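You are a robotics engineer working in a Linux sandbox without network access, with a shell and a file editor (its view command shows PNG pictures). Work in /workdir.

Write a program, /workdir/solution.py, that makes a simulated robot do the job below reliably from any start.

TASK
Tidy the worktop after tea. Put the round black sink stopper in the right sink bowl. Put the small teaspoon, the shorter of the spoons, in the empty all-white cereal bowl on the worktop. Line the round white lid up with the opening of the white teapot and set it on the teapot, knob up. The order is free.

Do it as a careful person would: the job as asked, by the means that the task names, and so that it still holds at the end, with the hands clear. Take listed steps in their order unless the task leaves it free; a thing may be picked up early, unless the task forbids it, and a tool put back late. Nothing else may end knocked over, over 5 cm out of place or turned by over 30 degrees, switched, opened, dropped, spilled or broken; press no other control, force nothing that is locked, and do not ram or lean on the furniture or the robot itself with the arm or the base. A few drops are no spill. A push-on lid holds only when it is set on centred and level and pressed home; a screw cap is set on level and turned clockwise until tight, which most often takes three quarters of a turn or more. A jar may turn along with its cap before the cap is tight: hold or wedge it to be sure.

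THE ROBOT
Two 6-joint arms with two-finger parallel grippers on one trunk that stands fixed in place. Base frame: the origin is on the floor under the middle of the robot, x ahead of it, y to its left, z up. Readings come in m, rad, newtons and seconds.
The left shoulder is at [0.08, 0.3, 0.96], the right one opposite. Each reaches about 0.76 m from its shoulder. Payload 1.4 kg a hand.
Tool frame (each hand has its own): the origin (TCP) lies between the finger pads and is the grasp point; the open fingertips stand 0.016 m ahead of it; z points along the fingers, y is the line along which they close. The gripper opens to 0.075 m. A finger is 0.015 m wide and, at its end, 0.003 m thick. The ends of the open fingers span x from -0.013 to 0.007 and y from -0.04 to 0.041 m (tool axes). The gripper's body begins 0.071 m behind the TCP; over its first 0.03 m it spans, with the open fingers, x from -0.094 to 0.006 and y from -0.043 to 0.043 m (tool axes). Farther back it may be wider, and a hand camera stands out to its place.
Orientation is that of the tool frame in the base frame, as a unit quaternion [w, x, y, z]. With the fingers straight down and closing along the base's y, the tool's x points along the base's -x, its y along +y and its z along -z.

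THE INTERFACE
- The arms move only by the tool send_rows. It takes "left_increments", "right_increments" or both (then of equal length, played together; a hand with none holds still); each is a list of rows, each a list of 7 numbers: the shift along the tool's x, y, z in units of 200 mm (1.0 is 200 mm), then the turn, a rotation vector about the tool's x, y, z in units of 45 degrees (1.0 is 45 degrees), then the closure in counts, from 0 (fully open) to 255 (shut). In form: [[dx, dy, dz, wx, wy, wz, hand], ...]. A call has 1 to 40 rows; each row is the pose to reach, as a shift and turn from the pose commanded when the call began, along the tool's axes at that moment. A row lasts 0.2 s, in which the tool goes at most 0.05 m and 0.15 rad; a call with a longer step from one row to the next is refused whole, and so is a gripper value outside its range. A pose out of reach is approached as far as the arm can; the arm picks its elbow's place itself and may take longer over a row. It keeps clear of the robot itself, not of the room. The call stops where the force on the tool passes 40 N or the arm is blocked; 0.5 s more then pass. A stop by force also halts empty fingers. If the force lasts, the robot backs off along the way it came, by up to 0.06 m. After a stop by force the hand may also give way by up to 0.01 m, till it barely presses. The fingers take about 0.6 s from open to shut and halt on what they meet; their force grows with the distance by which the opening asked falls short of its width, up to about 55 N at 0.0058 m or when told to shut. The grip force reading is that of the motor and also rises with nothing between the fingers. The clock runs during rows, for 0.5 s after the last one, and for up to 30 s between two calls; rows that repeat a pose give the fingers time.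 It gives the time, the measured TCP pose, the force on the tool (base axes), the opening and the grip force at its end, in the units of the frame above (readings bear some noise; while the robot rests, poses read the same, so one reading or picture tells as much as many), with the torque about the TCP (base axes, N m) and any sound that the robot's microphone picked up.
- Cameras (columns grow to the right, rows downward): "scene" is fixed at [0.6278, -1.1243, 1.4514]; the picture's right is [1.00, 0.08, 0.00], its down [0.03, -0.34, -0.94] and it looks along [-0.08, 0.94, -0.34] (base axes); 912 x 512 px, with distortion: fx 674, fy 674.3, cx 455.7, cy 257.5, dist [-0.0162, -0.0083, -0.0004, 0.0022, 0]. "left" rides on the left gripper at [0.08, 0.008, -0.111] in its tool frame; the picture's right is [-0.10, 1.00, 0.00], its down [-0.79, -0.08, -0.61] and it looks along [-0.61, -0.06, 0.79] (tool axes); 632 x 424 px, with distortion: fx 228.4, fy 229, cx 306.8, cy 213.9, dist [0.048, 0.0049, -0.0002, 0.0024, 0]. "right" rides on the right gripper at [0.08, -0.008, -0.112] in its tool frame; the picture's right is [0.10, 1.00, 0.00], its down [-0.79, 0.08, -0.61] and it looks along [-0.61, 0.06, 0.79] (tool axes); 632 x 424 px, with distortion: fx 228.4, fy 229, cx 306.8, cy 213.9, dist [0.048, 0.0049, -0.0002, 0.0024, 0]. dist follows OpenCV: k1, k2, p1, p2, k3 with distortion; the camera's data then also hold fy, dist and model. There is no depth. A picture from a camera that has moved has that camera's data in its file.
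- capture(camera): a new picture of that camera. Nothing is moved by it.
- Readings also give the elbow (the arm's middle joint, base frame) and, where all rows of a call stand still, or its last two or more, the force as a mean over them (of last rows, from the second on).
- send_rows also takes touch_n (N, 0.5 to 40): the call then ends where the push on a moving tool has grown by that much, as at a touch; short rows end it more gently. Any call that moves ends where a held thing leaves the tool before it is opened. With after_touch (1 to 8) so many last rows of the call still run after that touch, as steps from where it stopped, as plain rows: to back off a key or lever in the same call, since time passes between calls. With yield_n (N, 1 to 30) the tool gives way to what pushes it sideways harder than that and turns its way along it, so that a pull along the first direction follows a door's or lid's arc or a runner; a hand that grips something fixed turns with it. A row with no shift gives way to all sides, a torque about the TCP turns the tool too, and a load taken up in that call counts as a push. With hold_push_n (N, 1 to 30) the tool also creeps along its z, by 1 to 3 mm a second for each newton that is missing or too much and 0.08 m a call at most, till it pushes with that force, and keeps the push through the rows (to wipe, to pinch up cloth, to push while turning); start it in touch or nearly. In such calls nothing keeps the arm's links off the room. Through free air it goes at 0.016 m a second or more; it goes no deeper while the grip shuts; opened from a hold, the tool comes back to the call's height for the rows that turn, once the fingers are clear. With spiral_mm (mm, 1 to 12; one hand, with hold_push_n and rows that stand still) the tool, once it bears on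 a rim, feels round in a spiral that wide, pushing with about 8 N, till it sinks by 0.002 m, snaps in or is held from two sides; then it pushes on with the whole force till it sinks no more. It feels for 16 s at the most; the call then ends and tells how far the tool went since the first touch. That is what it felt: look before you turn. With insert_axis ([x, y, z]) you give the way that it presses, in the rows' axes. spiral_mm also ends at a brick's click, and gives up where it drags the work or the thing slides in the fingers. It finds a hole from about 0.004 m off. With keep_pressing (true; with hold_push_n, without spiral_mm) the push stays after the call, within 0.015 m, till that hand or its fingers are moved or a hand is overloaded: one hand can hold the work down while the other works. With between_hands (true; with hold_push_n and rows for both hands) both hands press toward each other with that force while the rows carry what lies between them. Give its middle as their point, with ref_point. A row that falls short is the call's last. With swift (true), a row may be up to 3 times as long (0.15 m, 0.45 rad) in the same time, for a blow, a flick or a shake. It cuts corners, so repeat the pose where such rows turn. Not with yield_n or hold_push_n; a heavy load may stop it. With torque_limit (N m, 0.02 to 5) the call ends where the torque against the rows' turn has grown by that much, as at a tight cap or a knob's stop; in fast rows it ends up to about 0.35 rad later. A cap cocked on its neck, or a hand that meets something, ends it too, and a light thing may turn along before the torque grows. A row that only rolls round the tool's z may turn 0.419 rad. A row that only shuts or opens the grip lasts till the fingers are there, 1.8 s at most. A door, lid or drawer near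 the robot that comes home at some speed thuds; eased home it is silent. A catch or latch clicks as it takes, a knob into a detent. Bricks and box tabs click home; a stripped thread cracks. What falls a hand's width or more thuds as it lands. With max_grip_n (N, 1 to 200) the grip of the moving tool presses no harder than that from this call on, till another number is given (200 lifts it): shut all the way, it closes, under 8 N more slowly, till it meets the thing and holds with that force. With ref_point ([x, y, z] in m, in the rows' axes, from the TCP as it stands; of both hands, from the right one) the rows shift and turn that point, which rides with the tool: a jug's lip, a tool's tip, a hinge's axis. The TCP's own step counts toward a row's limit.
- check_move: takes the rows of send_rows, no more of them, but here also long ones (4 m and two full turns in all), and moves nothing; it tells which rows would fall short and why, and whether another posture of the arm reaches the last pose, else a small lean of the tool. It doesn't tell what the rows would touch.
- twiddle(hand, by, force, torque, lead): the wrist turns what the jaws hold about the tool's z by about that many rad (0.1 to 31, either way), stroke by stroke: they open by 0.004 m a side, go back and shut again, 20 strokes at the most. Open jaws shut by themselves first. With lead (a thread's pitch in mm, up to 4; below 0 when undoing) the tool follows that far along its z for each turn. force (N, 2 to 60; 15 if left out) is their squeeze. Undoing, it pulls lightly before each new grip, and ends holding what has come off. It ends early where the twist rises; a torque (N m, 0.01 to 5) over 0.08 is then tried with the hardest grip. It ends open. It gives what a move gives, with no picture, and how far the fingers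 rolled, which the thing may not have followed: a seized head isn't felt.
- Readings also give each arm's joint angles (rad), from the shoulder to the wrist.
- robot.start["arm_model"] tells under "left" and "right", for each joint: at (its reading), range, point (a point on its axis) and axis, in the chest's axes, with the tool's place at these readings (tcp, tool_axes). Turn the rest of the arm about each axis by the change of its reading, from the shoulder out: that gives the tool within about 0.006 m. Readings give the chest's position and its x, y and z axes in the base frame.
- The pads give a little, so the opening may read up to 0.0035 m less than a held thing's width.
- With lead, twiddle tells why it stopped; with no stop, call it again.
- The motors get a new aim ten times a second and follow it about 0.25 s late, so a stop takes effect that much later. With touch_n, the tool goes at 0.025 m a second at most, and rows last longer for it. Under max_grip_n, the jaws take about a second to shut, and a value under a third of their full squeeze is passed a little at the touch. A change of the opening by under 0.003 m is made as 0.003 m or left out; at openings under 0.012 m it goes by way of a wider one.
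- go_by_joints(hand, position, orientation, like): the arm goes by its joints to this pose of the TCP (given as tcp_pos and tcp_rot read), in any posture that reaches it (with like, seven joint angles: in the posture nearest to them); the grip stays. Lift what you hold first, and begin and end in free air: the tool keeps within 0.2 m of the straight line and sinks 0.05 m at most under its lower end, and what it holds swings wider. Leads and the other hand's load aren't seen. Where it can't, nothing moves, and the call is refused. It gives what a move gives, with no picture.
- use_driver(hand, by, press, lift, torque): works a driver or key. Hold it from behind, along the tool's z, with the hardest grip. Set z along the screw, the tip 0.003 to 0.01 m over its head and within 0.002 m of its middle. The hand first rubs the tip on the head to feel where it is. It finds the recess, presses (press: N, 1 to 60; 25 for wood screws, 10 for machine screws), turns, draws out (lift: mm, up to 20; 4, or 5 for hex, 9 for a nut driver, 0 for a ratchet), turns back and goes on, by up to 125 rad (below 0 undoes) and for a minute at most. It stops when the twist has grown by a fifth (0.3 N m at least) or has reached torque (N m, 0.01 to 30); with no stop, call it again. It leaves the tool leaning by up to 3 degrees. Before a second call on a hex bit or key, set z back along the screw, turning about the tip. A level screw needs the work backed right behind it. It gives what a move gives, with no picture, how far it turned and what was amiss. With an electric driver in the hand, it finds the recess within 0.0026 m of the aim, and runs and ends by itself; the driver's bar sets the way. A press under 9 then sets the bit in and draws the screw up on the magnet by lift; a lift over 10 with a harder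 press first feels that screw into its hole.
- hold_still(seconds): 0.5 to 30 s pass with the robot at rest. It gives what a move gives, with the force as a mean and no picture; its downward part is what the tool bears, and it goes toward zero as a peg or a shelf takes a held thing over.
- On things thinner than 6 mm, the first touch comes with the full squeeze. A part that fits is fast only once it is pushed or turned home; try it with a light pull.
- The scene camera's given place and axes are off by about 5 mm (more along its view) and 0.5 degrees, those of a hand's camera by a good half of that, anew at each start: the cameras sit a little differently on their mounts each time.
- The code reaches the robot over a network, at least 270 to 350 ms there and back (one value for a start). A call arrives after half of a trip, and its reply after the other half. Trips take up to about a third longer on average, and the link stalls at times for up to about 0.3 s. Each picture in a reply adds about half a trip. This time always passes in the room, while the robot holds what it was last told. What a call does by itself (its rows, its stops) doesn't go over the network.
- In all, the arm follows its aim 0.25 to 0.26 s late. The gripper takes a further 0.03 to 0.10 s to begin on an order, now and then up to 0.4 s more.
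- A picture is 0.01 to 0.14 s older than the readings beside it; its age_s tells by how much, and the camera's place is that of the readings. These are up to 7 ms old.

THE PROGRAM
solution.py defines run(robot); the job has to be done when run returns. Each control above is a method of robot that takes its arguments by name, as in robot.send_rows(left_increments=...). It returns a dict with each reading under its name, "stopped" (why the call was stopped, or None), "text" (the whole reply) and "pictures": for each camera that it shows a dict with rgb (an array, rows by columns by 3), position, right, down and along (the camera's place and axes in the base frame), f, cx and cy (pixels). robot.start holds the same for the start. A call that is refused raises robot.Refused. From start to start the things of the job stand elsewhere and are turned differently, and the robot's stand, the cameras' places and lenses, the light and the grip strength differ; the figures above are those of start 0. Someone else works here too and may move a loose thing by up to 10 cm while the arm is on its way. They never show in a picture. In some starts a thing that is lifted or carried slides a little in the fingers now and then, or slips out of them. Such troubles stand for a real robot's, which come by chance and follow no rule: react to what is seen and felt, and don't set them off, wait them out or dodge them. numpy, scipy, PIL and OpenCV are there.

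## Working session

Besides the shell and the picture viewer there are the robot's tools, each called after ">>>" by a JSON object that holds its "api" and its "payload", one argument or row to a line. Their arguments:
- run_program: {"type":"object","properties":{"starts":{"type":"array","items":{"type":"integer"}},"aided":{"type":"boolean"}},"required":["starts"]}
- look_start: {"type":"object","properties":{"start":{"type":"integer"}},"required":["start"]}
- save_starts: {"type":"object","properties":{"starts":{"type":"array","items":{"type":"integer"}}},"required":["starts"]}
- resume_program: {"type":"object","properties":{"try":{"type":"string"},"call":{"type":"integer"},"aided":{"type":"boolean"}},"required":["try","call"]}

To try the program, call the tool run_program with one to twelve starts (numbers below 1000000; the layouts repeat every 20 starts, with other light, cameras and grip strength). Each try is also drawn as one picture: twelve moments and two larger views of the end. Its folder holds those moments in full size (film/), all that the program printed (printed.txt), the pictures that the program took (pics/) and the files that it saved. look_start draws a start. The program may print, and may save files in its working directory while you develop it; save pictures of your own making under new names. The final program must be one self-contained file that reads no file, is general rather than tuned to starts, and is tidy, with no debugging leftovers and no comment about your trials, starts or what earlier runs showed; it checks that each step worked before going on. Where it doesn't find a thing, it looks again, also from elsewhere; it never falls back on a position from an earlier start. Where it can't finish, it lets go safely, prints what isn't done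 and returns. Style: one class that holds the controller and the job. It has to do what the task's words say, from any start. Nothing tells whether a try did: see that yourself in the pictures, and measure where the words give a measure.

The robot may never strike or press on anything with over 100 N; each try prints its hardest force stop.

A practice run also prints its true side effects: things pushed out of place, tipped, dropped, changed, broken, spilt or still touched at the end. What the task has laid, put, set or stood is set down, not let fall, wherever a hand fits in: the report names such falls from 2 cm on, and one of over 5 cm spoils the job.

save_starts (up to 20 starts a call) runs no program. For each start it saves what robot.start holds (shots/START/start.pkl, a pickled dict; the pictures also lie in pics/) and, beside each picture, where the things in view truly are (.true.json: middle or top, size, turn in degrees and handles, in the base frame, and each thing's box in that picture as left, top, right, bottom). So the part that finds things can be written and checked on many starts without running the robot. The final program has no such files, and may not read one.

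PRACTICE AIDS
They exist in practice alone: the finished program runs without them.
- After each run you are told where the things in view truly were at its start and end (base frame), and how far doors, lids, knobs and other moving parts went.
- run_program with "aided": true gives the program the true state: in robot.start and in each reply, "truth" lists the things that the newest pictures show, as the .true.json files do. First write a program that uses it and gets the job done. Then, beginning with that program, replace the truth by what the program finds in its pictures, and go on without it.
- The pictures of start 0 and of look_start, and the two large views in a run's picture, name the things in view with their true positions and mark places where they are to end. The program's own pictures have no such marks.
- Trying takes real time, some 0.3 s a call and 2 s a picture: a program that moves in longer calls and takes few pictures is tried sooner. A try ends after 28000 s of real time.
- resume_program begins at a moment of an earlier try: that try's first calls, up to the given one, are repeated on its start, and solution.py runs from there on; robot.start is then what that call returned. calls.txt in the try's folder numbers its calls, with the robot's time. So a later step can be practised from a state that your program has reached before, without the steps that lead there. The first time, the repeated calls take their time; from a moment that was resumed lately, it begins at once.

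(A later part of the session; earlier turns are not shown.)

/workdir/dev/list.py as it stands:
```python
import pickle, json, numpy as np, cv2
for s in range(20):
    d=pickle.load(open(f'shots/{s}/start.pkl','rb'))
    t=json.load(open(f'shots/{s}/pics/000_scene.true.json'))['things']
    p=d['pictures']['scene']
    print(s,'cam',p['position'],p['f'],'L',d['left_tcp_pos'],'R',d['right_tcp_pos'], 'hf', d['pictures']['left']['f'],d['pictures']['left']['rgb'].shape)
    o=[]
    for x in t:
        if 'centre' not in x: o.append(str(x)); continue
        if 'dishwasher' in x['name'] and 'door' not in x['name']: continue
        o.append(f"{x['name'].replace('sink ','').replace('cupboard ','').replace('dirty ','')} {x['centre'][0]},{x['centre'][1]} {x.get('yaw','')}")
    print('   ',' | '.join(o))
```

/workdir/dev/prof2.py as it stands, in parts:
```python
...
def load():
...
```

View /workdir/dev/m.png

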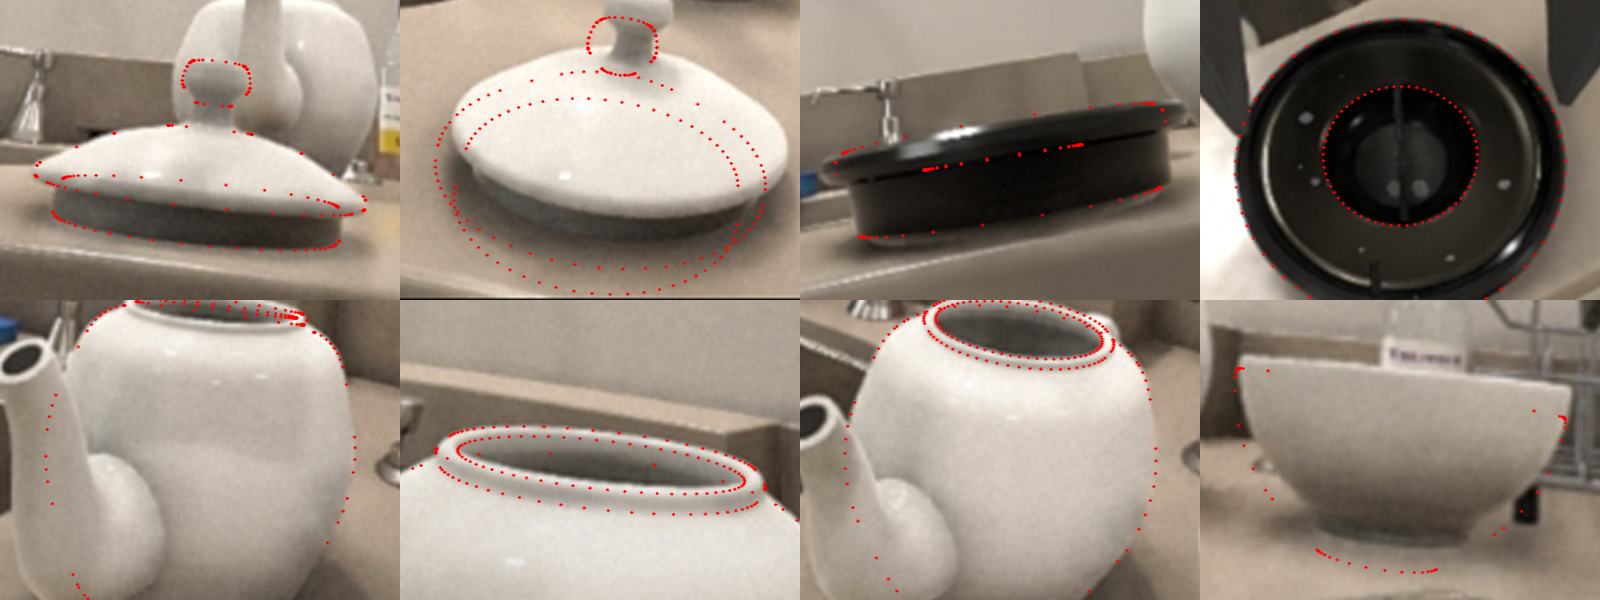

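```bash
cd /workdir; ls; ls dev runs; cat dev/core.py
```

```text
dev
pics
runs
shots
solution.py
start0
dev:
__pycache__
base.py
cal.pkl
cal.py
cal2.py
core.py
ctl.py
fing.py
fing2.py
jm.py
kin.py
list.py
m.png
mont.py
prof.pkl
prof.py
prof2.pkl
prof2.py
reach.py
sheet.py
sheet0.png
sheet1.png
sheet2.png
sheet3.png
sheet4.png
showlog.py
side.py
zoom.py

runs:
002_start0
003_start0
003_start7
004_start0
005_start0
from types import SimpleNamespace as Rec
import cv2
import numpy as np
from scipy.optimize import least_squares
from scipy.spatial.transform import Rotation

UP = np.array([0.0, 0.0, 1.0])
TOP = 0.91
FINGER = np.array([[-.044, .0015, -.03], [-.019, .0002, 0], [-.006, .0003, .016], [.0052, .0003, .016], [.0052, .003, .016],
                   [.006, .0045, .005], [.006, .0061, -.006], [.006, .0105, -.02], [.006, .0192, -.04]])

def unit(v):
    return v / (np.linalg.norm(v, axis=-1, keepdims=True) + 1e-12)

def turn(vector):
    return cv2.Rodrigues(np.asarray(vector, float))[0]

def turn_vector(matrix):
    return Rotation.from_matrix(matrix).as_rotvec()

def attitude(heading, tilt, roll=0.0):
    return turn(UP * heading) @ turn([0, np.pi - tilt, 0]) @ turn(UP * roll)

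def make_arm(name, start):
    model = start["arm_model"][name]
    chest, axes = np.array(start["chest position"]), np.array(start["chest axes"]).T
    used = np.linalg.norm(model["axis"], axis=1) > 0.5
    limits = np.array(model["range"])[used]
    return Rec(name=name, used=used, home=np.array(model["at"])[used], low=limits[:, 0], high=limits[:, 1],
               points=np.array(model["point"])[used] @ axes.T + chest, axes=unit(np.array(model["axis"])[used] @ axes.T),
               tcp=axes @ model["tcp"] + chest, frame=Rotation.from_matrix(axes @ np.array(model["tool_axes"]).T).as_matrix(),
               offsets=np.zeros(6), mount=np.zeros(3), opening=0.075, finger_edges=[])

def chain(arm, q):
    rot, shift = np.eye(3), np.zeros(3)
    points, axes = np.empty((6, 3)), np.empty((6, 3))
    for i in range(6):
        points[i], axes[i] = rot @ arm.points[i] + shift, rot @ arm.axes[i]
        step = turn(axes[i] * (q[i] - arm.home[i]))
        rot, shift = step @ rot, step @ (shift - points[i]) + points[i]
    return rot @ arm.tcp + shift, rot @ arm.frame, points, axes

def solve_joints(arm, pos, rot, seed=None, margin=0.03):
    if seed is None:
        away = pos - arm.points[0]
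        seed = np.array([np.arctan2(away[1], away[0]) * arm.axes[0, 2], 0.6, 1.5, 0.4, 1.57, 0.0])
    q = np.array(seed, float)
    low, high = arm.low + margin, arm.high - margin
    low[2] = 0.45
    for _ in range(30):
        p, r, points, axes = chain(arm, q + arm.offsets)
        error = np.r_[pos - p, 0.3 * cv2.Rodrigues(rot @ r.T)[0].ravel()]
        if np.abs(error).max() < 5e-5:
            return q
        jac = np.vstack([np.cross(axes, p - points).T, 0.3 * axes.T])
        step = np.linalg.solve(jac.T @ jac + 1e-5 * np.eye(6), jac.T @ error)
        q, before = np.clip(q + step * min(1, 0.5 / np.abs(step).max()), low, high), q
        if np.abs(q - before).max() < 1e-5:
            break
    return None

def project(view, points):
    c = (points - view.pos) @ view.axes.T
    z = np.maximum(c[..., 2], 1e-3)
    x, y = np.clip(c[..., 0] / z, -3, 3), np.clip(c[..., 1] / z, -3, 3)
    k1, k2, p1, p2, k3 = view.dist
    r = x * x + y * y
    g = 1 + r * (k1 + r * (k2 + r * k3))
    return np.stack([view.fx * (x * g + 2 * p1 * x * y + p2 * (r + 2 * x * x)) + view.cx,
                     view.fy * (y * g + p1 * (r + 2 * y * y) + 2 * p2 * x * y) + view.cy], -1)

def sample(image, pixels):
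    flat = pixels.reshape(-1, 2).astype(np.float32)
    grid = np.concatenate([flat, np.zeros((-len(flat) % 1024, 2), np.float32)]).reshape(-1, 1024, 2)
    out = cv2.remap(image, grid, None, cv2.INTER_LINEAR, borderMode=cv2.BORDER_CONSTANT)
    return out.reshape(-1, *image.shape[2:])[:len(flat)].reshape(*pixels.shape[:-1], *image.shape[2:])

def resample(corners, per_side):
    t = (np.arange((len(corners) - 1) * per_side) + 0.5) / per_side
    i = t.astype(int)
    along = corners[i + 1] - corners[i]
    return corners[i] + (t - i)[:, None] * along, along

def silhouette(profile, base, axis, eye, count):
    """Outline points and outward normals of a convex turned shape, for one or many places."""
    radius, height = profile.T
    base = np.asarray(base)[..., None, :]
    sight = unit(base + axis * height.mean() - eye)
    across = unit(np.cross(sight, axis + [1e-6, 0, 0]))
    upward = np.cross(across, sight)
    steep = np.abs(sight @ axis)[..., None]
    flat = np.minimum(1, steep + np.ptp(height) / (2 * radius.max()) * np.sqrt(1 - steep ** 2) + 0.03)
    angle = (np.arange(count)[:, None] + 0.5) * 2 * np.pi / count
    out = unit(across * flat * np.cos(angle) + upward * np.sin(angle))
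    normal = out
    for _ in range(3):
        rise = normal @ axis
        level = normal - rise[..., None] * axis
        best = (np.linalg.norm(level, axis=-1)[..., None] * radius + rise[..., None] * height).argmax(-1)
        points = base + unit(level) * radius[best][..., None] + axis * height[best][..., None]
        normal = out - sight * (((points - eye) * out).sum(-1) / ((points - eye) * sight).sum(-1))[..., None]
    return points, unit(normal)
```

```bash
cd /workdir; cat dev/ctl.py; cat solution.py; cat dev/showlog.py; cat dev/fing2.py
```

```text
from core import *
import pickle
class Ctl:
    def __init__(self, robot):
        self.robot = robot; self.state = robot.start; self.log=[]; self.truth=robot.start.get('truth')
        start = robot.start if 'arm_model' in robot.start else pickle.load(open('/workdir/shots/0/start.pkl','rb'))
        self.left, self.right = make_arm("left", start), make_arm("right", start)
        for arm in (self.left, self.right):
            arm.command = self.read_pose(arm); arm.opening=self.state[arm.name+'_gripper_width']
    def T(s,name): return [t for t in s.truth if t['name']==name][0]
    def joints(self, arm):
        return np.array(self.state[f"{arm.name}_joint angles"])[arm.used]
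    def read_pose(self, arm):
        w, x, y, z = self.state[f"{arm.name}_tcp_rot"]
        return np.array(self.state[f"{arm.name}_tcp_pos"]), Rotation.from_quat([x, y, z, w]).as_matrix()
    def correction(self, arm, q):
        (p0, r0), (p1, r1) = chain(arm, q)[:2], chain(arm, q + arm.offsets)[:2]
        return r1 @ r0.T, p1 - r1 @ r0.T @ p0
    def pose(self, arm):
        rot, shift = self.correction(arm, self.joints(arm))
        p, r = self.read_pose(arm)
        return rot @ p + shift, rot @ r
    def send(self, arm, poses, **options):
        closure = float(np.clip(255 * (1 - arm.opening / 0.075), 0, 255))
        for first in range(0, len(poses), 40):
            p0, r0 = arm.command
            part = poses[first:first + 40]
            rows = [[*map(float, r0.T @ (p - p0) / 0.2), *map(float, turn_vector(r0.T @ r) / (np.pi / 4)), closure] for p, r in part]
            self.state = self.robot.send_rows(**{f"{arm.name}_increments": rows}, **options)
            self.truth=self.state.get('truth',self.truth)
            extra=[l for l in self.state['text'].split('\n') if not l.startswith(('left_','right_','chest','clock')) and 'allow a turn' not in l]
            if extra: print('   >>',extra)
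            if self.state["stopped"] or any("out of reach" in key for key in self.state):
                arm.command = self.read_pose(arm)
                return False
            arm.command = part[-1]
        return True
    def spaced(self, arm, poses, step):
        poses = [arm.command] + poses
        out = []
        for (p0, r0), (p1, r1) in zip(poses, poses[1:]):
            spin = turn_vector(r0.T @ r1)
            n = int(max(1, np.ceil(np.linalg.norm(p1 - p0) / step), np.ceil(np.linalg.norm(spin) / min(0.13, 4 * step))))
            out += [(p0 + (p1 - p0) * i / n, r0 @ turn(spin * i / n)) for i in range(1, n + 1)]
        return out
    def swing(self, arm, pos, rot, step=.03):
        q0=self.joints(arm); q1=solve_joints(arm,np.array(pos,float),rot)
        if q1 is None: print('UNREACH',pos); return False
        n=int(np.abs(q1-q0).max()/.09)+1
        return self.send(arm,self.spaced(arm,[chain(arm,q0+(q1-q0)*i/n)[:2] for i in range(1,n+1)],step))
    def glide(self, arm, pos, rot, step=.015, keep=False, **o):
        q1=solve_joints(arm,np.array(pos,float),rot,self.joints(arm))
        if q1 is None: print('UNREACH',pos); return False
        p,r=chain(arm,q1)[:2]
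        if keep:
            pm,rm=self.read_pose(arm); pc,rc=arm.command; p,r=p+pc-pm,rc@rm.T@r
        return self.send(arm,self.spaced(arm,[(p,r)],step),**o)
    def err(self,arm,pos,rot):
        p,r=self.pose(arm); return np.round((p-pos)*1e3,1),np.round(np.degrees(turn_vector(r@rot.T)),1),self.state[arm.name+'_contact_force']
    def grip(self,arm,w,n=1,**o):
        arm.opening=w; self.send(arm,[arm.command]*n,**o); print('grip',w,self.state[arm.name+'_gripper_width'],self.state[arm.name+'_grasp_force'],self.state[arm.name+'_contact_force'])
    def rad(s,arm,p): return np.arctan2(p[1]-arm.points[0,1],p[0]-arm.points[0,0])
    def cap(s,c,tag=''):
        r=s.robot.capture(camera=c); p=r['pictures'][c]; s.truth=r.get('truth',s.truth)
        s.log.append(dict(cam=c,tag=tag,pic=p,state={k:v for k,v in s.state.items() if k not in('pictures','text','truth','arm_model')},truth=s.truth)); return p
    def save(s): pickle.dump(s.log,open('log.pkl','wb'))
import sys; sys.path.insert(0,'/workdir/dev')
from ctl import *
D=np.radians
def run(robot):
    b=Ctl(robot); L,R=b.left,b.right
    R.offsets=D([0.36,-0.11,-1.8,1.2,0.48,-4.55]); L.offsets=D([0.63,-0.93,1.88,-2.0,0.61,-2.55])
    for a in(L,R):
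        p,r=b.pose(a); b.glide(a,[.28,p[1],1.0],attitude(0,D(5)),.03)
    def look(a,p,yaw,tilt,roll=0,tag=''):
        if b.swing(a,p,attitude(b.rad(a,p) if yaw is None else D(yaw),D(tilt),D(roll))): b.cap(a.name,tag)
    look(R,[.33,-.25,1.08],None,20)
    look(R,[.38,-.05,1.03],10,55)
    look(R,[.39,-.03,.985],5,75)
    look(R,[.39,-.03,.995],5,72)
    look(R,[.40,-.03,1.02],5,65)
    look(R,[.44,-.22,1.01],10,65)
    look(R,[.46,-.22,1.0],15,55)
    look(R,[.55,-.09,1.1],None,60)
    look(R,[.62,-.05,1.12],None,80)
    look(R,[.55,-.09,1.12],None,60)
    # settle tests
    for tgt,tilt in(([.45,-.1,1.0],20),([.45,-.1,.98],20),([.455,-.1,.98],20),([.45,-.105,.98],20),([.6,-.15,1.1],80),([.6,-.15,1.08],80)):
        r=attitude(b.rad(R,tgt),D(tilt)); b.swing(R,tgt,r); print('arrive',b.err(R,tgt,r))
        for i in range(4): b.glide(R,tgt,r,keep=True); print('   ',b.err(R,tgt,r))
    # touch tests
    for tn in(2,4,7):
        tgt=np.array([.45,-.11,.97]); r=attitude(b.rad(R,tgt),D(10)); b.swing(R,tgt+[0,0,.03],r); b.glide(R,tgt,r); print('before',b.err(R,tgt,r))
        b.glide(R,[.45,-.11,.912],r,step=.004,touch_n=tn); print('touch',tn,b.pose(R)[0].round(4),b.state['right_contact_force'])
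        b.glide(R,tgt,r)
    b.save()
import sys, pickle, cv2, numpy as np
# showlog.py run cols scale idx...   (idx may be i:x0,y0,x1,y1 crop in the upright picture)
L=pickle.load(open(f'runs/{sys.argv[1]}/log.pkl','rb')); cols=int(sys.argv[2]); sc=float(sys.argv[3])
ims=[]
for a in (sys.argv[4:] or map(str,range(len(L)))):
    i=int(a.split(':')[0]); im=L[i]['pic']['rgb'][:,:,::-1]
    if L[i]['cam']!='scene': im=im[::-1,::-1]
    if ':' in a:
        x0,y0,x1,y1=map(int,a.split(':')[1].split(',')); im=im[y0:y1,x0:x1]
    im=cv2.resize(im.copy(),None,fx=sc,fy=sc,interpolation=cv2.INTER_AREA if sc<1 else cv2.INTER_CUBIC)
    cv2.putText(im,f"{i} {L[i].get('tag','')}",(5,15),0,.5,(0,255,255),1); ims.append(im)
H=max(i.shape[0] for i in ims); W=max(i.shape[1] for i in ims)
ims=[cv2.copyMakeBorder(i,0,H-i.shape[0],0,W-i.shape[1],0) for i in ims]
while len(ims)%cols: ims.append(np.zeros_like(ims[0]))
cv2.imwrite('dev/m.png',np.vstack([np.hstack(ims[i:i+cols]) for i in range(0,len(ims),cols)]))
import sys; sys.path.insert(0,'dev')
from cal import *
np.set_printoptions(linewidth=200,suppress=True)
# outline from inner base round the tip to outer base: x, y beyond the pad, z
F=np.array([[-.044,0,-.03],[-.019,0,0],[-.006,0,.016],[.006,0,.016],[.006,.003,.016],[.006,.005,0.005],[.006,.008,-.006],[.006,.016,-.02],[.006,.025,-.04]])
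def pts(F):
    t=np.arange(0.125,len(F)-1,.25); i=t.astype(int); X=F[i]+(t-i)[:,None]*(F[i+1]-F[i]); D=F[i+1]-F[i]
    X=X+[0,.0375,0]; return np.vstack([X,X*[1,-1,1]]),np.vstack([D,-D*[1,-1,1]])
E=[]
for s in range(20):
    d=pickle.load(open(f'shots/{s}/start.pkl','rb'))
    for h in('left','right'): E.append((d['pictures'][h],d,h))
for r in('003_start0','003_start7'):
    for e in pickle.load(open(f'runs/{r}/log.pkl','rb'))[0:22:3]: E.append((e['pic'],e['state'],e['cam']))
V=[]
for p,d,h in E:
    R=quat2R(d[h+'_tcp_rot']); t=np.array(d[h+'_tcp_pos'])
    V.append(dict(p=p,c=R.T@(p['position']-t),A=np.array([p['right'],p['down'],p['along']])@R,g=cv2.GaussianBlur(p['rgb'][:,:,0].astype(np.float32),(0,0),.7),h=h))
def pr(v,X,d): return projc(v['p'],(X-v['c']-d)@v['A'].T)
def un(v,F,d):
    X,D=pts(F); u=pr(v,X,d); t=pr(v,X+1e-3*D,d)-u; n=np.c_[-t[:,1],t[:,0]]; n/=np.linalg.norm(n,axis=1)[:,None]
    if n[0,0]>0: n=-n
    return u,n
def ed(v,F,w):
    u,n=un(v,F,v['d']); o=np.arange(-w,w+.01,.25); q=u[:,None]+o[None,:,None]*n[:,None]; s=samp(v['g'],q+.5*n[:,None])-samp(v['g'],q-.5*n[:,None]); j=s.argmax(1)
    v['ed']=((s.max(1)>6)&(j>0)&(j<len(o)-1),u+o[j][:,None]*n,n)
def res(v,F,d): ok,t,n=v['ed']; return ((pr(v,pts(F)[0],d)-t)*n).sum(1)[ok]
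G=np.stack(np.meshgrid(*[np.arange(-.008,.0081,.001)]*3),-1).reshape(-1,3)
for it in range(8):
    for v in V:
        if it in(0,3):
            _,n=un(v,F,np.zeros(3)); u=pr(v,pts(F)[0][None],G[:,None]); s=np.tanh((samp(v['g'],u+1.5*n)-samp(v['g'],u-1.5*n))/25).sum(1)-(G**2).sum(1)/.005**2; v['d']=G[s.argmax()]
        ed(v,F,6 if it<2 else 2.5); v['d']=least_squares(lambda d:np.r_[res(v,F,d)/.4,d/.004],v['d'],loss='cauchy',x_scale=.001).x
    m=np.median([v['d'] for v in V[:40]],0); m[1]=0
    for v in V: v['d']=v['d']-m
    def mk(x): H=F.copy(); H[:,1]+=x[:9]; H[3:5,0]+=x[9]; return H
    x=least_squares(lambda x:np.concatenate([res(v,mk(x),v['d'])/.4 for v in V]+[x/.01]),np.zeros(10),loss='soft_l1',x_scale=.001).x; F=mk(x)
    print(it,m.round(4),np.median(np.abs(np.concatenate([res(v,F,v['d']) for v in V]))))
print(F.round(4).tolist())
D=np.array([v['d'] for v in V])*1e3
print('mean',D[:40:2].mean(0),D[1:40:2].mean(0),'sd',D[:40].std(0))
print(np.c_[D[:40:2],D[1:40:2]].round(1)); print([(v['h'][0],(v['d']*1e3).round(1).tolist()) for v in V[40:]])
print([int((np.abs(res(v,F,v['d']))<.7).sum()) for v in V])
ims=[]
for v in (V[2],V[3],V[41]):
    im=cv2.resize(v['p']['rgb'][150:310,150:450,::-1],None,fx=2,fy=2,interpolation=cv2.INTER_CUBIC)
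    for u in (un(v,F,v['d'])[0]-[150,150]+.5)*2-.5: cv2.circle(im,(int(u[0]*16),int(u[1]*16)),12,(0,0,255),-1,cv2.LINE_AA,4)
    ims.append(im)
cv2.imwrite('dev/m.png',np.hstack(ims))
```

View /workdir/start0/pics/000_scene.png

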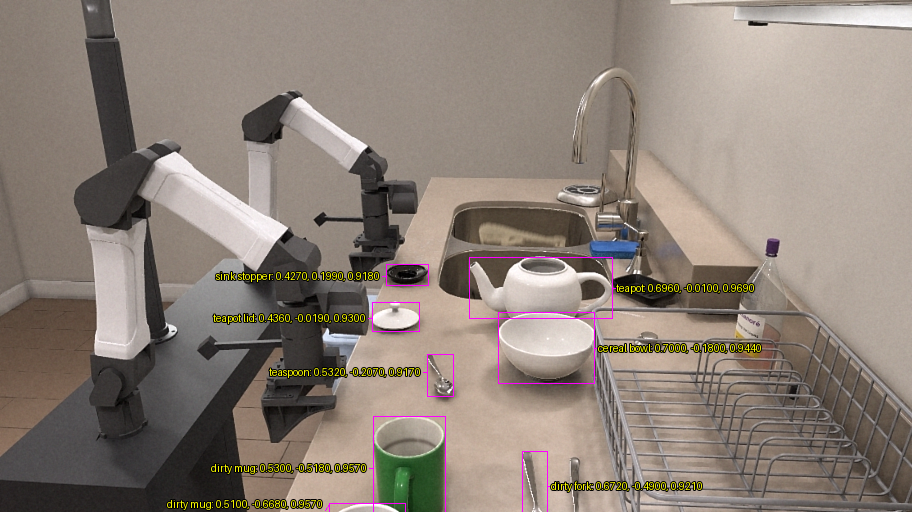

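```bash
cd /workdir; python3 dev/list.py; python3 - <<'E'
import pickle,json
d=pickle.load(open('shots/0/start.pkl','rb'))
print(d.keys())
print(json.dumps(d['arm_model']['right']))
L=pickle.load(open('runs/005_start0/log.pkl','rb'))
for t in L[0]['truth']: print(t)
E
```

```text
0 cam [ 0.6278 -1.1243  1.4514] 674.0 L [0.3056, 0.3001, 0.8853] R [0.3062, -0.2981, 0.884] hf 228.4 (424, 632, 3)
    stopper 0.427,0.199 68.0 | teaspoon 0.532,-0.207 -73.0 | cereal bowl 0.7,-0.18 -90.0 | teapot lid 0.436,-0.019 -46.0 | teapot 0.696,-0.01 0.0 | mug 0.53,-0.518 -90.0 | right door 0.411,0.219  | mug 0.51,-0.668 -90.0 | fork 0.672,-0.49 -86.0 | dishwasher door 0.436,-0.261 
1 cam [0.4667 0.8847 1.2103] 545.3 L [0.3084, 0.3007, 1.0333] R [0.2364, -0.4637, 1.035] hf 228.4 (424, 632, 3)
    stopper 0.387,0.188 49.0 | teaspoon 0.398,-0.267 45.0 | cereal bowl 0.583,-0.292 -44.0 | teapot lid 0.417,-0.08 56.0 | teapot 0.646,-0.06 0.0 | mug 0.48,-0.568 -90.0 | mug 0.46,-0.718 -90.0
2 cam [ 0.4939 -0.8827  1.2911] 601.3 L [0.3069, 0.2997, 0.8848] R [0.3062, -0.3016, 0.8845] hf 228.4 (424, 632, 3)
    stopper 0.432,0.053 -115.0 | teaspoon 0.53,-0.291 86.0 | cereal bowl 0.7,-0.28 -90.0 | teapot lid 0.424,-0.09 57.0 | teapot 0.709,-0.091 -177.0 | mug 0.53,-0.618 -90.0 | left door 0.411,0.473  | dishwasher door 0.436,-0.361  | right door 0.411,0.119 
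3 cam [ 0.6631 -1.32    1.2674] 674.0 L [0.3062, 0.3006, 1.0331] R [0.2382, -0.4619, 1.0341] hf 228.4 (424, 632, 3)
    stopper 0.367,0.234 175.0 | teaspoon 0.428,-0.215 -113.0 | cereal bowl 0.586,-0.308 -143.0 | teapot lid 0.408,0.067 -133.0 | teapot 0.709,-0.071 -2.0 | mug 0.48,-0.568 -90.0 | mug 0.46,-0.718 -90.0 | fork 0.622,-0.54 -86.0
4 cam [0.9213 1.1499 1.4723] 674.0 L [0.3068, 0.3006, 0.8845] R [0.3079, -0.2981, 0.8838] hf 228.4 (424, 632, 3)
    stopper 0.444,0.302 108.0 | teaspoon 0.432,-0.146 127.0 | cereal bowl 0.614,-0.223 -94.0 | teapot lid 0.451,0.028 -98.0 | teapot 0.696,-0.01 0.0 | mug 0.53,-0.518 -90.0 | right door 0.411,0.219  | mug 0.51,-0.668 -90.0 | dishwasher door 0.436,-0.261 
5 cam [0.6292 0.959  1.3386] 575.9 L [0.3189, 0.5428, 0.8875] R [0.3068, -0.3021, 0.8847] hf 228.4 (424, 632, 3)
    stopper 0.437,0.317 91.0 | teaspoon 0.448,-0.159 -9.0 | cereal bowl 0.622,-0.221 -100.0 | teapot lid 0.416,-0.055 91.0 | teapot 0.696,-0.01 0.0 | mug 0.53,-0.518 -90.0 | left door 0.411,0.573  | mug 0.51,-0.668 -90.0 | fork 0.672,-0.49 -86.0 | dishwasher door 0.436,-0.261 
6 cam [0.6778 0.8522 1.3398] 541.7 L [0.3041, 0.3, 0.8869] R [0.3072, -0.3003, 0.8847] hf 228.4 (424, 632, 3)
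    stopper 0.479,0.287 57.0 | teaspoon 0.472,-0.263 -74.0 | cereal bowl 0.689,-0.246 85.0 | teapot lid 0.526,0.014 163.0 | teapot 0.739,-0.027 -12.0 | mug 0.58,-0.568 -90.0 | right door 0.461,0.169 
7 cam [0.8112 0.8509 1.3273] 475.0 L [0.3068, 0.3002, 0.8856] R [0.3076, -0.302, 0.8847] hf 228.4 (424, 632, 3)
    stopper 0.428,0.187 -79.0 | {'name': 'right sink bowl', 'top': [0.675, 0.277, 0.686], 'size': [0.257, 0.267], 'yaw': -90.0} | teaspoon 0.487,-0.265 -145.0 | cereal bowl 0.657,-0.191 5.0 | teapot lid 0.429,-0.001 54.0 | teapot 0.688,0.022 9.0 | mug 0.53,-0.518 -90.0 | mug 0.51,-0.668 -90.0 | right door 0.411,0.219  | fork 0.672,-0.49 -86.0 | dishwasher door 0.436,-0.261 
8 cam [0.628  0.9036 1.3195] 545.7 L [0.3082, 0.3002, 0.8854] R [0.3065, -0.3001, 0.8846] hf 228.4 (424, 632, 3)
    stopper 0.431,0.184 134.0 | teaspoon 0.515,-0.164 -92.0 | cereal bowl 0.66,-0.201 94.0 | teapot lid 0.457,-0.025 9.0 | teapot 0.696,-0.01 0.0 | mug 0.53,-0.518 -90.0 | right door 0.411,0.219  | mug 0.51,-0.668 -90.0 | fork 0.672,-0.49 -86.0 | dishwasher door 0.436,-0.261 
9 cam [0.49   0.8253 1.2614] 542.0 L [0.306, 0.3018, 1.0325] R [0.2366, -0.4629, 1.0342] hf 228.4 (424, 632, 3)
    stopper 0.368,0.083 -172.0 | teaspoon 0.393,-0.267 -166.0 | cereal bowl 0.585,-0.313 -59.0 | teapot lid 0.368,-0.164 89.0 | teapot 0.642,-0.069 -5.0 | mug 0.48,-0.618 -90.0 | mug 0.46,-0.768 -90.0 | fork 0.622,-0.59 -86.0 | white bowl 0.537,0.515 -90.0
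10 cam [0.8171 0.8342 1.2746] 509.8 L [0.3059, 0.2986, 0.8853] R [0.3082, -0.2984, 0.885] hf 228.4 (424, 632, 3)
    stopper 0.421,0.276 -163.0 | teaspoon 0.452,-0.228 -119.0 | cereal bowl 0.646,-0.27 82.0 | teapot lid 0.445,-0.005 -161.0 | teapot 0.739,-0.061 176.0 | mug 0.53,-0.568 -90.0 | right door 0.411,0.169  | dishwasher door 0.436,-0.311 
11 cam [0.5102 0.9565 1.1983] 674.0 L [0.2702, 0.464, 0.8864] R [0.3068, -0.298, 0.8843] hf 228.4 (424, 632, 3)
    stopper 0.418,0.281 -171.0 | teaspoon 0.468,-0.281 -159.0 | cereal bowl 0.65,-0.262 82.0 | teapot lid 0.448,-0.039 -86.0 | teapot 0.696,-0.06 0.0 | mug 0.53,-0.568 -90.0 | left door 0.411,0.523  | dishwasher door 0.436,-0.311 
12 cam [0.694  0.8803 1.3989] 457.9 L [0.3065, 0.2999, 1.0329] R [0.2398, -0.4636, 1.0344] hf 228.4 (424, 632, 3)
    stopper 0.394,0.309 5.0 | {'name': 'right sink bowl', 'top': [0.625, 0.327, 0.686], 'size': [0.257, 0.267], 'yaw': -90.0} | teaspoon 0.365,-0.156 -121.0 | cereal bowl 0.602,-0.216 -171.0 | teapot lid 0.403,0.096 45.0 | teapot 0.646,0.04 0.0 | mug 0.48,-0.468 -90.0 | mug 0.46,-0.618 -90.0 | fork 0.622,-0.44 -86.0 | spoon 0.668,-0.445 -95.0
13 cam [0.8446 1.1696 1.4896] 674.0 L [0.3064, 0.3024, 0.8853] R [0.306, -0.3017, 0.8843] hf 228.4 (424, 632, 3)
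    stopper 0.423,0.233 -65.0 | teaspoon 0.457,-0.192 5.0 | cereal bowl 0.658,-0.172 177.0 | teapot lid 0.421,0.069 87.0 | teapot 0.696,-0.01 0.0 | mug 0.53,-0.518 -90.0 | right door 0.411,0.219  | mug 0.51,-0.668 -90.0 | fork 0.672,-0.49 -86.0 | dishwasher door 0.436,-0.261 
14 cam [0.7305 0.8919 1.2871] 531.8 L [0.3054, 0.3001, 0.8849] R [0.3066, -0.3001, 0.8844] hf 228.4 (424, 632, 3)
    stopper 0.416,0.218 5.0 | teaspoon 0.464,-0.22 -51.0 | cereal bowl 0.619,-0.203 -82.0 | teapot lid 0.446,-0.07 -172.0 | teapot 0.676,0.013 165.0 | mug 0.53,-0.518 -90.0 | right door 0.411,0.219  | mug 0.51,-0.668 -90.0 | fork 0.672,-0.49 -86.0 | dishwasher door 0.436,-0.261 
15 cam [0.5877 0.8836 1.2283] 552.8 L [0.3084, 0.3004, 0.8857] R [0.3077, -0.302, 0.8845] hf 228.4 (424, 632, 3)
    stopper 0.425,0.155 -174.0 | teaspoon 0.431,-0.216 -151.0 | cereal bowl 0.621,-0.285 -59.0 | teapot lid 0.462,-0.09 -27.0 | teapot 0.708,-0.083 179.0 | mug 0.53,-0.568 -90.0 | right door 0.411,0.169  | dishwasher door 0.436,-0.311 
16 cam [0.4384 0.9384 1.1639] 674.0 L [0.3053, 0.298, 1.0328] R [0.2366, -0.4628, 1.0347] hf 228.4 (424, 632, 3)
    stopper 0.402,0.206 6.0 | teaspoon 0.401,-0.193 -101.0 | cereal bowl 0.571,-0.219 8.0 | teapot lid 0.444,0.018 162.0 | teapot 0.644,-0.01 175.0 | mug 0.48,-0.518 -90.0 | mug 0.46,-0.668 -90.0
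17 cam [0.4376 0.8813 1.2434] 593.4 L [0.3066, 0.3004, 0.8858] R [0.3068, -0.2985, 0.8849] hf 228.4 (424, 632, 3)
    stopper 0.493,0.148 -4.0 | teaspoon 0.524,-0.227 89.0 | cereal bowl 0.679,-0.255 79.0 | teapot lid 0.464,-0.042 -176.0 | teapot 0.696,-0.044 158.0 | mug 0.58,-0.568 -90.0 | right door 0.461,0.169 
18 cam [0.7618 0.7524 1.3613] 472.1 L [0.3064, 0.2984, 0.8854] R [0.3066, -0.3026, 0.8846] hf 228.4 (424, 632, 3)
    stopper 0.426,0.192 -125.0 | {'name': 'right sink bowl', 'top': [0.675, 0.177, 0.686], 'size': [0.257, 0.267], 'yaw': -90.0} | teaspoon 0.465,-0.26 -66.0 | cereal bowl 0.642,-0.324 105.0 | teapot lid 0.43,-0.037 77.0 | teapot 0.678,-0.08 171.0 | mug 0.53,-0.618 -90.0 | left door 0.411,0.473  | dishwasher door 0.436,-0.361  | right door 0.411,0.119 
19 cam [0.8571 0.9347 1.3002] 543.4 L [0.3077, 0.5546, 0.8873] R [0.3073, -0.3024, 0.8848] hf 228.4 (424, 632, 3)
    stopper 0.436,0.284 -36.0 | teaspoon 0.506,-0.172 172.0 | cereal bowl 0.7,-0.18 -90.0 | teapot lid 0.451,0.085 111.0 | teapot 0.701,0.033 178.0 | mug 0.53,-0.518 -90.0 | left door 0.411,0.573  | mug 0.51,-0.668 -90.0 | fork 0.672,-0.49 -86.0 | dishwasher door 0.436,-0.261 
dict_keys(['stopped', 'text', 'clock', 'left_tcp_pos', 'left_tcp_rot', 'left_contact_force', 'left_wrist_torque', 'left_gripper_width', 'left_grasp_force', 'left_joint angles', 'left_elbow', 'right_tcp_pos', 'right_tcp_rot', 'right_contact_force', 'right_wrist_torque', 'right_gripper_width', 'right_grasp_force', 'right_joint angles', 'right_elbow', 'chest position', 'chest axes', 'pictures', 'arm_model'])
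{"at": [0.00471, 0.1384, 0.0, 2.06647, 0.93305, 1.56608, -0.0014], "range": [[-2.58309, 3.01942], [-1.53589, 2.05949], [0.0, 0.0], [0.03491, 3.05433], [-1.53589, 1.53589], [0.03491, 3.10669], [-2.05949, 2.05949]], "point": [[0.06, -0.3, -0.0409], [0.08, -0.2999, 0.0], [0.08, -0.2999, 0.0], [0.1164, -0.2997, 0.2615], [0.3493, -0.2986, 0.1647], [0.3891, -0.2985, 0.0908], [0.3497, -0.2985, 0.0554]], "axis": [[0.0, 0.0, 1.0], [-0.0047, 1.0, 0.0], [0.0, 0.0, 0.0], [-0.0047, 1.0, 0.0], [-0.0047, 1.0, 0.0], [-1.0, -0.0047, -0.0037], [0.0036, 0.0047, -1.0]], "slides": [false, false, false, false, false, false, false], "tcp": [0.3062, -0.2981, -0.0758], "tool_axes": [[-1.0, -0.0061, -0.0037], [-0.0061, 1.0, 0.0047], [0.0036, 0.0047, -1.0]]}
{'name': 'sink stopper', 'centre': [0.427, 0.199, 0.918], 'size': [0.089, 0.089, 0.017], 'yaw': 68.0, 'tilt': 0, 'foot_top_z': [0.91, 0.927]}
{'name': 'teaspoon', 'centre': [0.532, -0.207, 0.917], 'size': [0.14, 0.029, 0.014], 'yaw': -73.0, 'tilt': 0, 'foot_top_z': [0.91, 0.924], 'handles': [[0.526, -0.188, 0.917]]}
{'name': 'cereal bowl', 'centre': [0.7, -0.18, 0.944], 'size': [0.15, 0.148, 0.068], 'yaw': -90.0, 'tilt': 0, 'foot_top_z': [0.91, 0.978]}
{'name': 'teapot lid', 'centre': [0.436, -0.019, 0.93], 'size': [0.086, 0.086, 0.04], 'yaw': -46.0, 'tilt': 0, 'foot_top_z': [0.91, 0.95], 'handles': [[0.436, -0.019, 0.946]]}
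{'name': 'teapot', 'centre': [0.696, -0.01, 0.969], 'size': [0.253, 0.14, 0.119], 'yaw': 0.0, 'tilt': 0, 'foot_top_z': [0.91, 1.029], 'handles': [[0.817, -0.01, 0.978]]}
{'name': 'dishwasher program dial', 'centre': [0.39, -0.221, 0.777], 'handles': [[0.387, -0.221, 0.777]], 'moves': 'turns', 'axis': [1.0, 0.0, 0.0], 'pivot': [0.401, -0.221, 0.777], 'now': 0.0, 'shut_open': [0.0, 240.0]}
{'name': 'dishwasher power button', 'centre': [0.399, -0.163, 0.771], 'handles': [[0.397, -0.163, 0.771]], 'moves': 'slides', 'axis': [1.0, 0.0, 0.0], 'now': -0.0, 'shut_open': [0.0, 0.002]}
{'name': 'dirty mug', 'centre': [0.53, -0.518, 0.957], 'size': [0.116, 0.078, 0.095], 'yaw': -90.0, 'tilt': 0, 'foot_top_z': [0.91, 1.005], 'handles': [[0.53, -0.572, 0.965]]}
{'name': 'dishwasher start button', 'centre': [0.399, -0.499, 0.771], 'handles': [[0.397, -0.499, 0.771]], 'moves': 'slides', 'axis': [1.0, 0.0, 0.0], 'now': -0.0, 'shut_open': [0.0, 0.002]}
```

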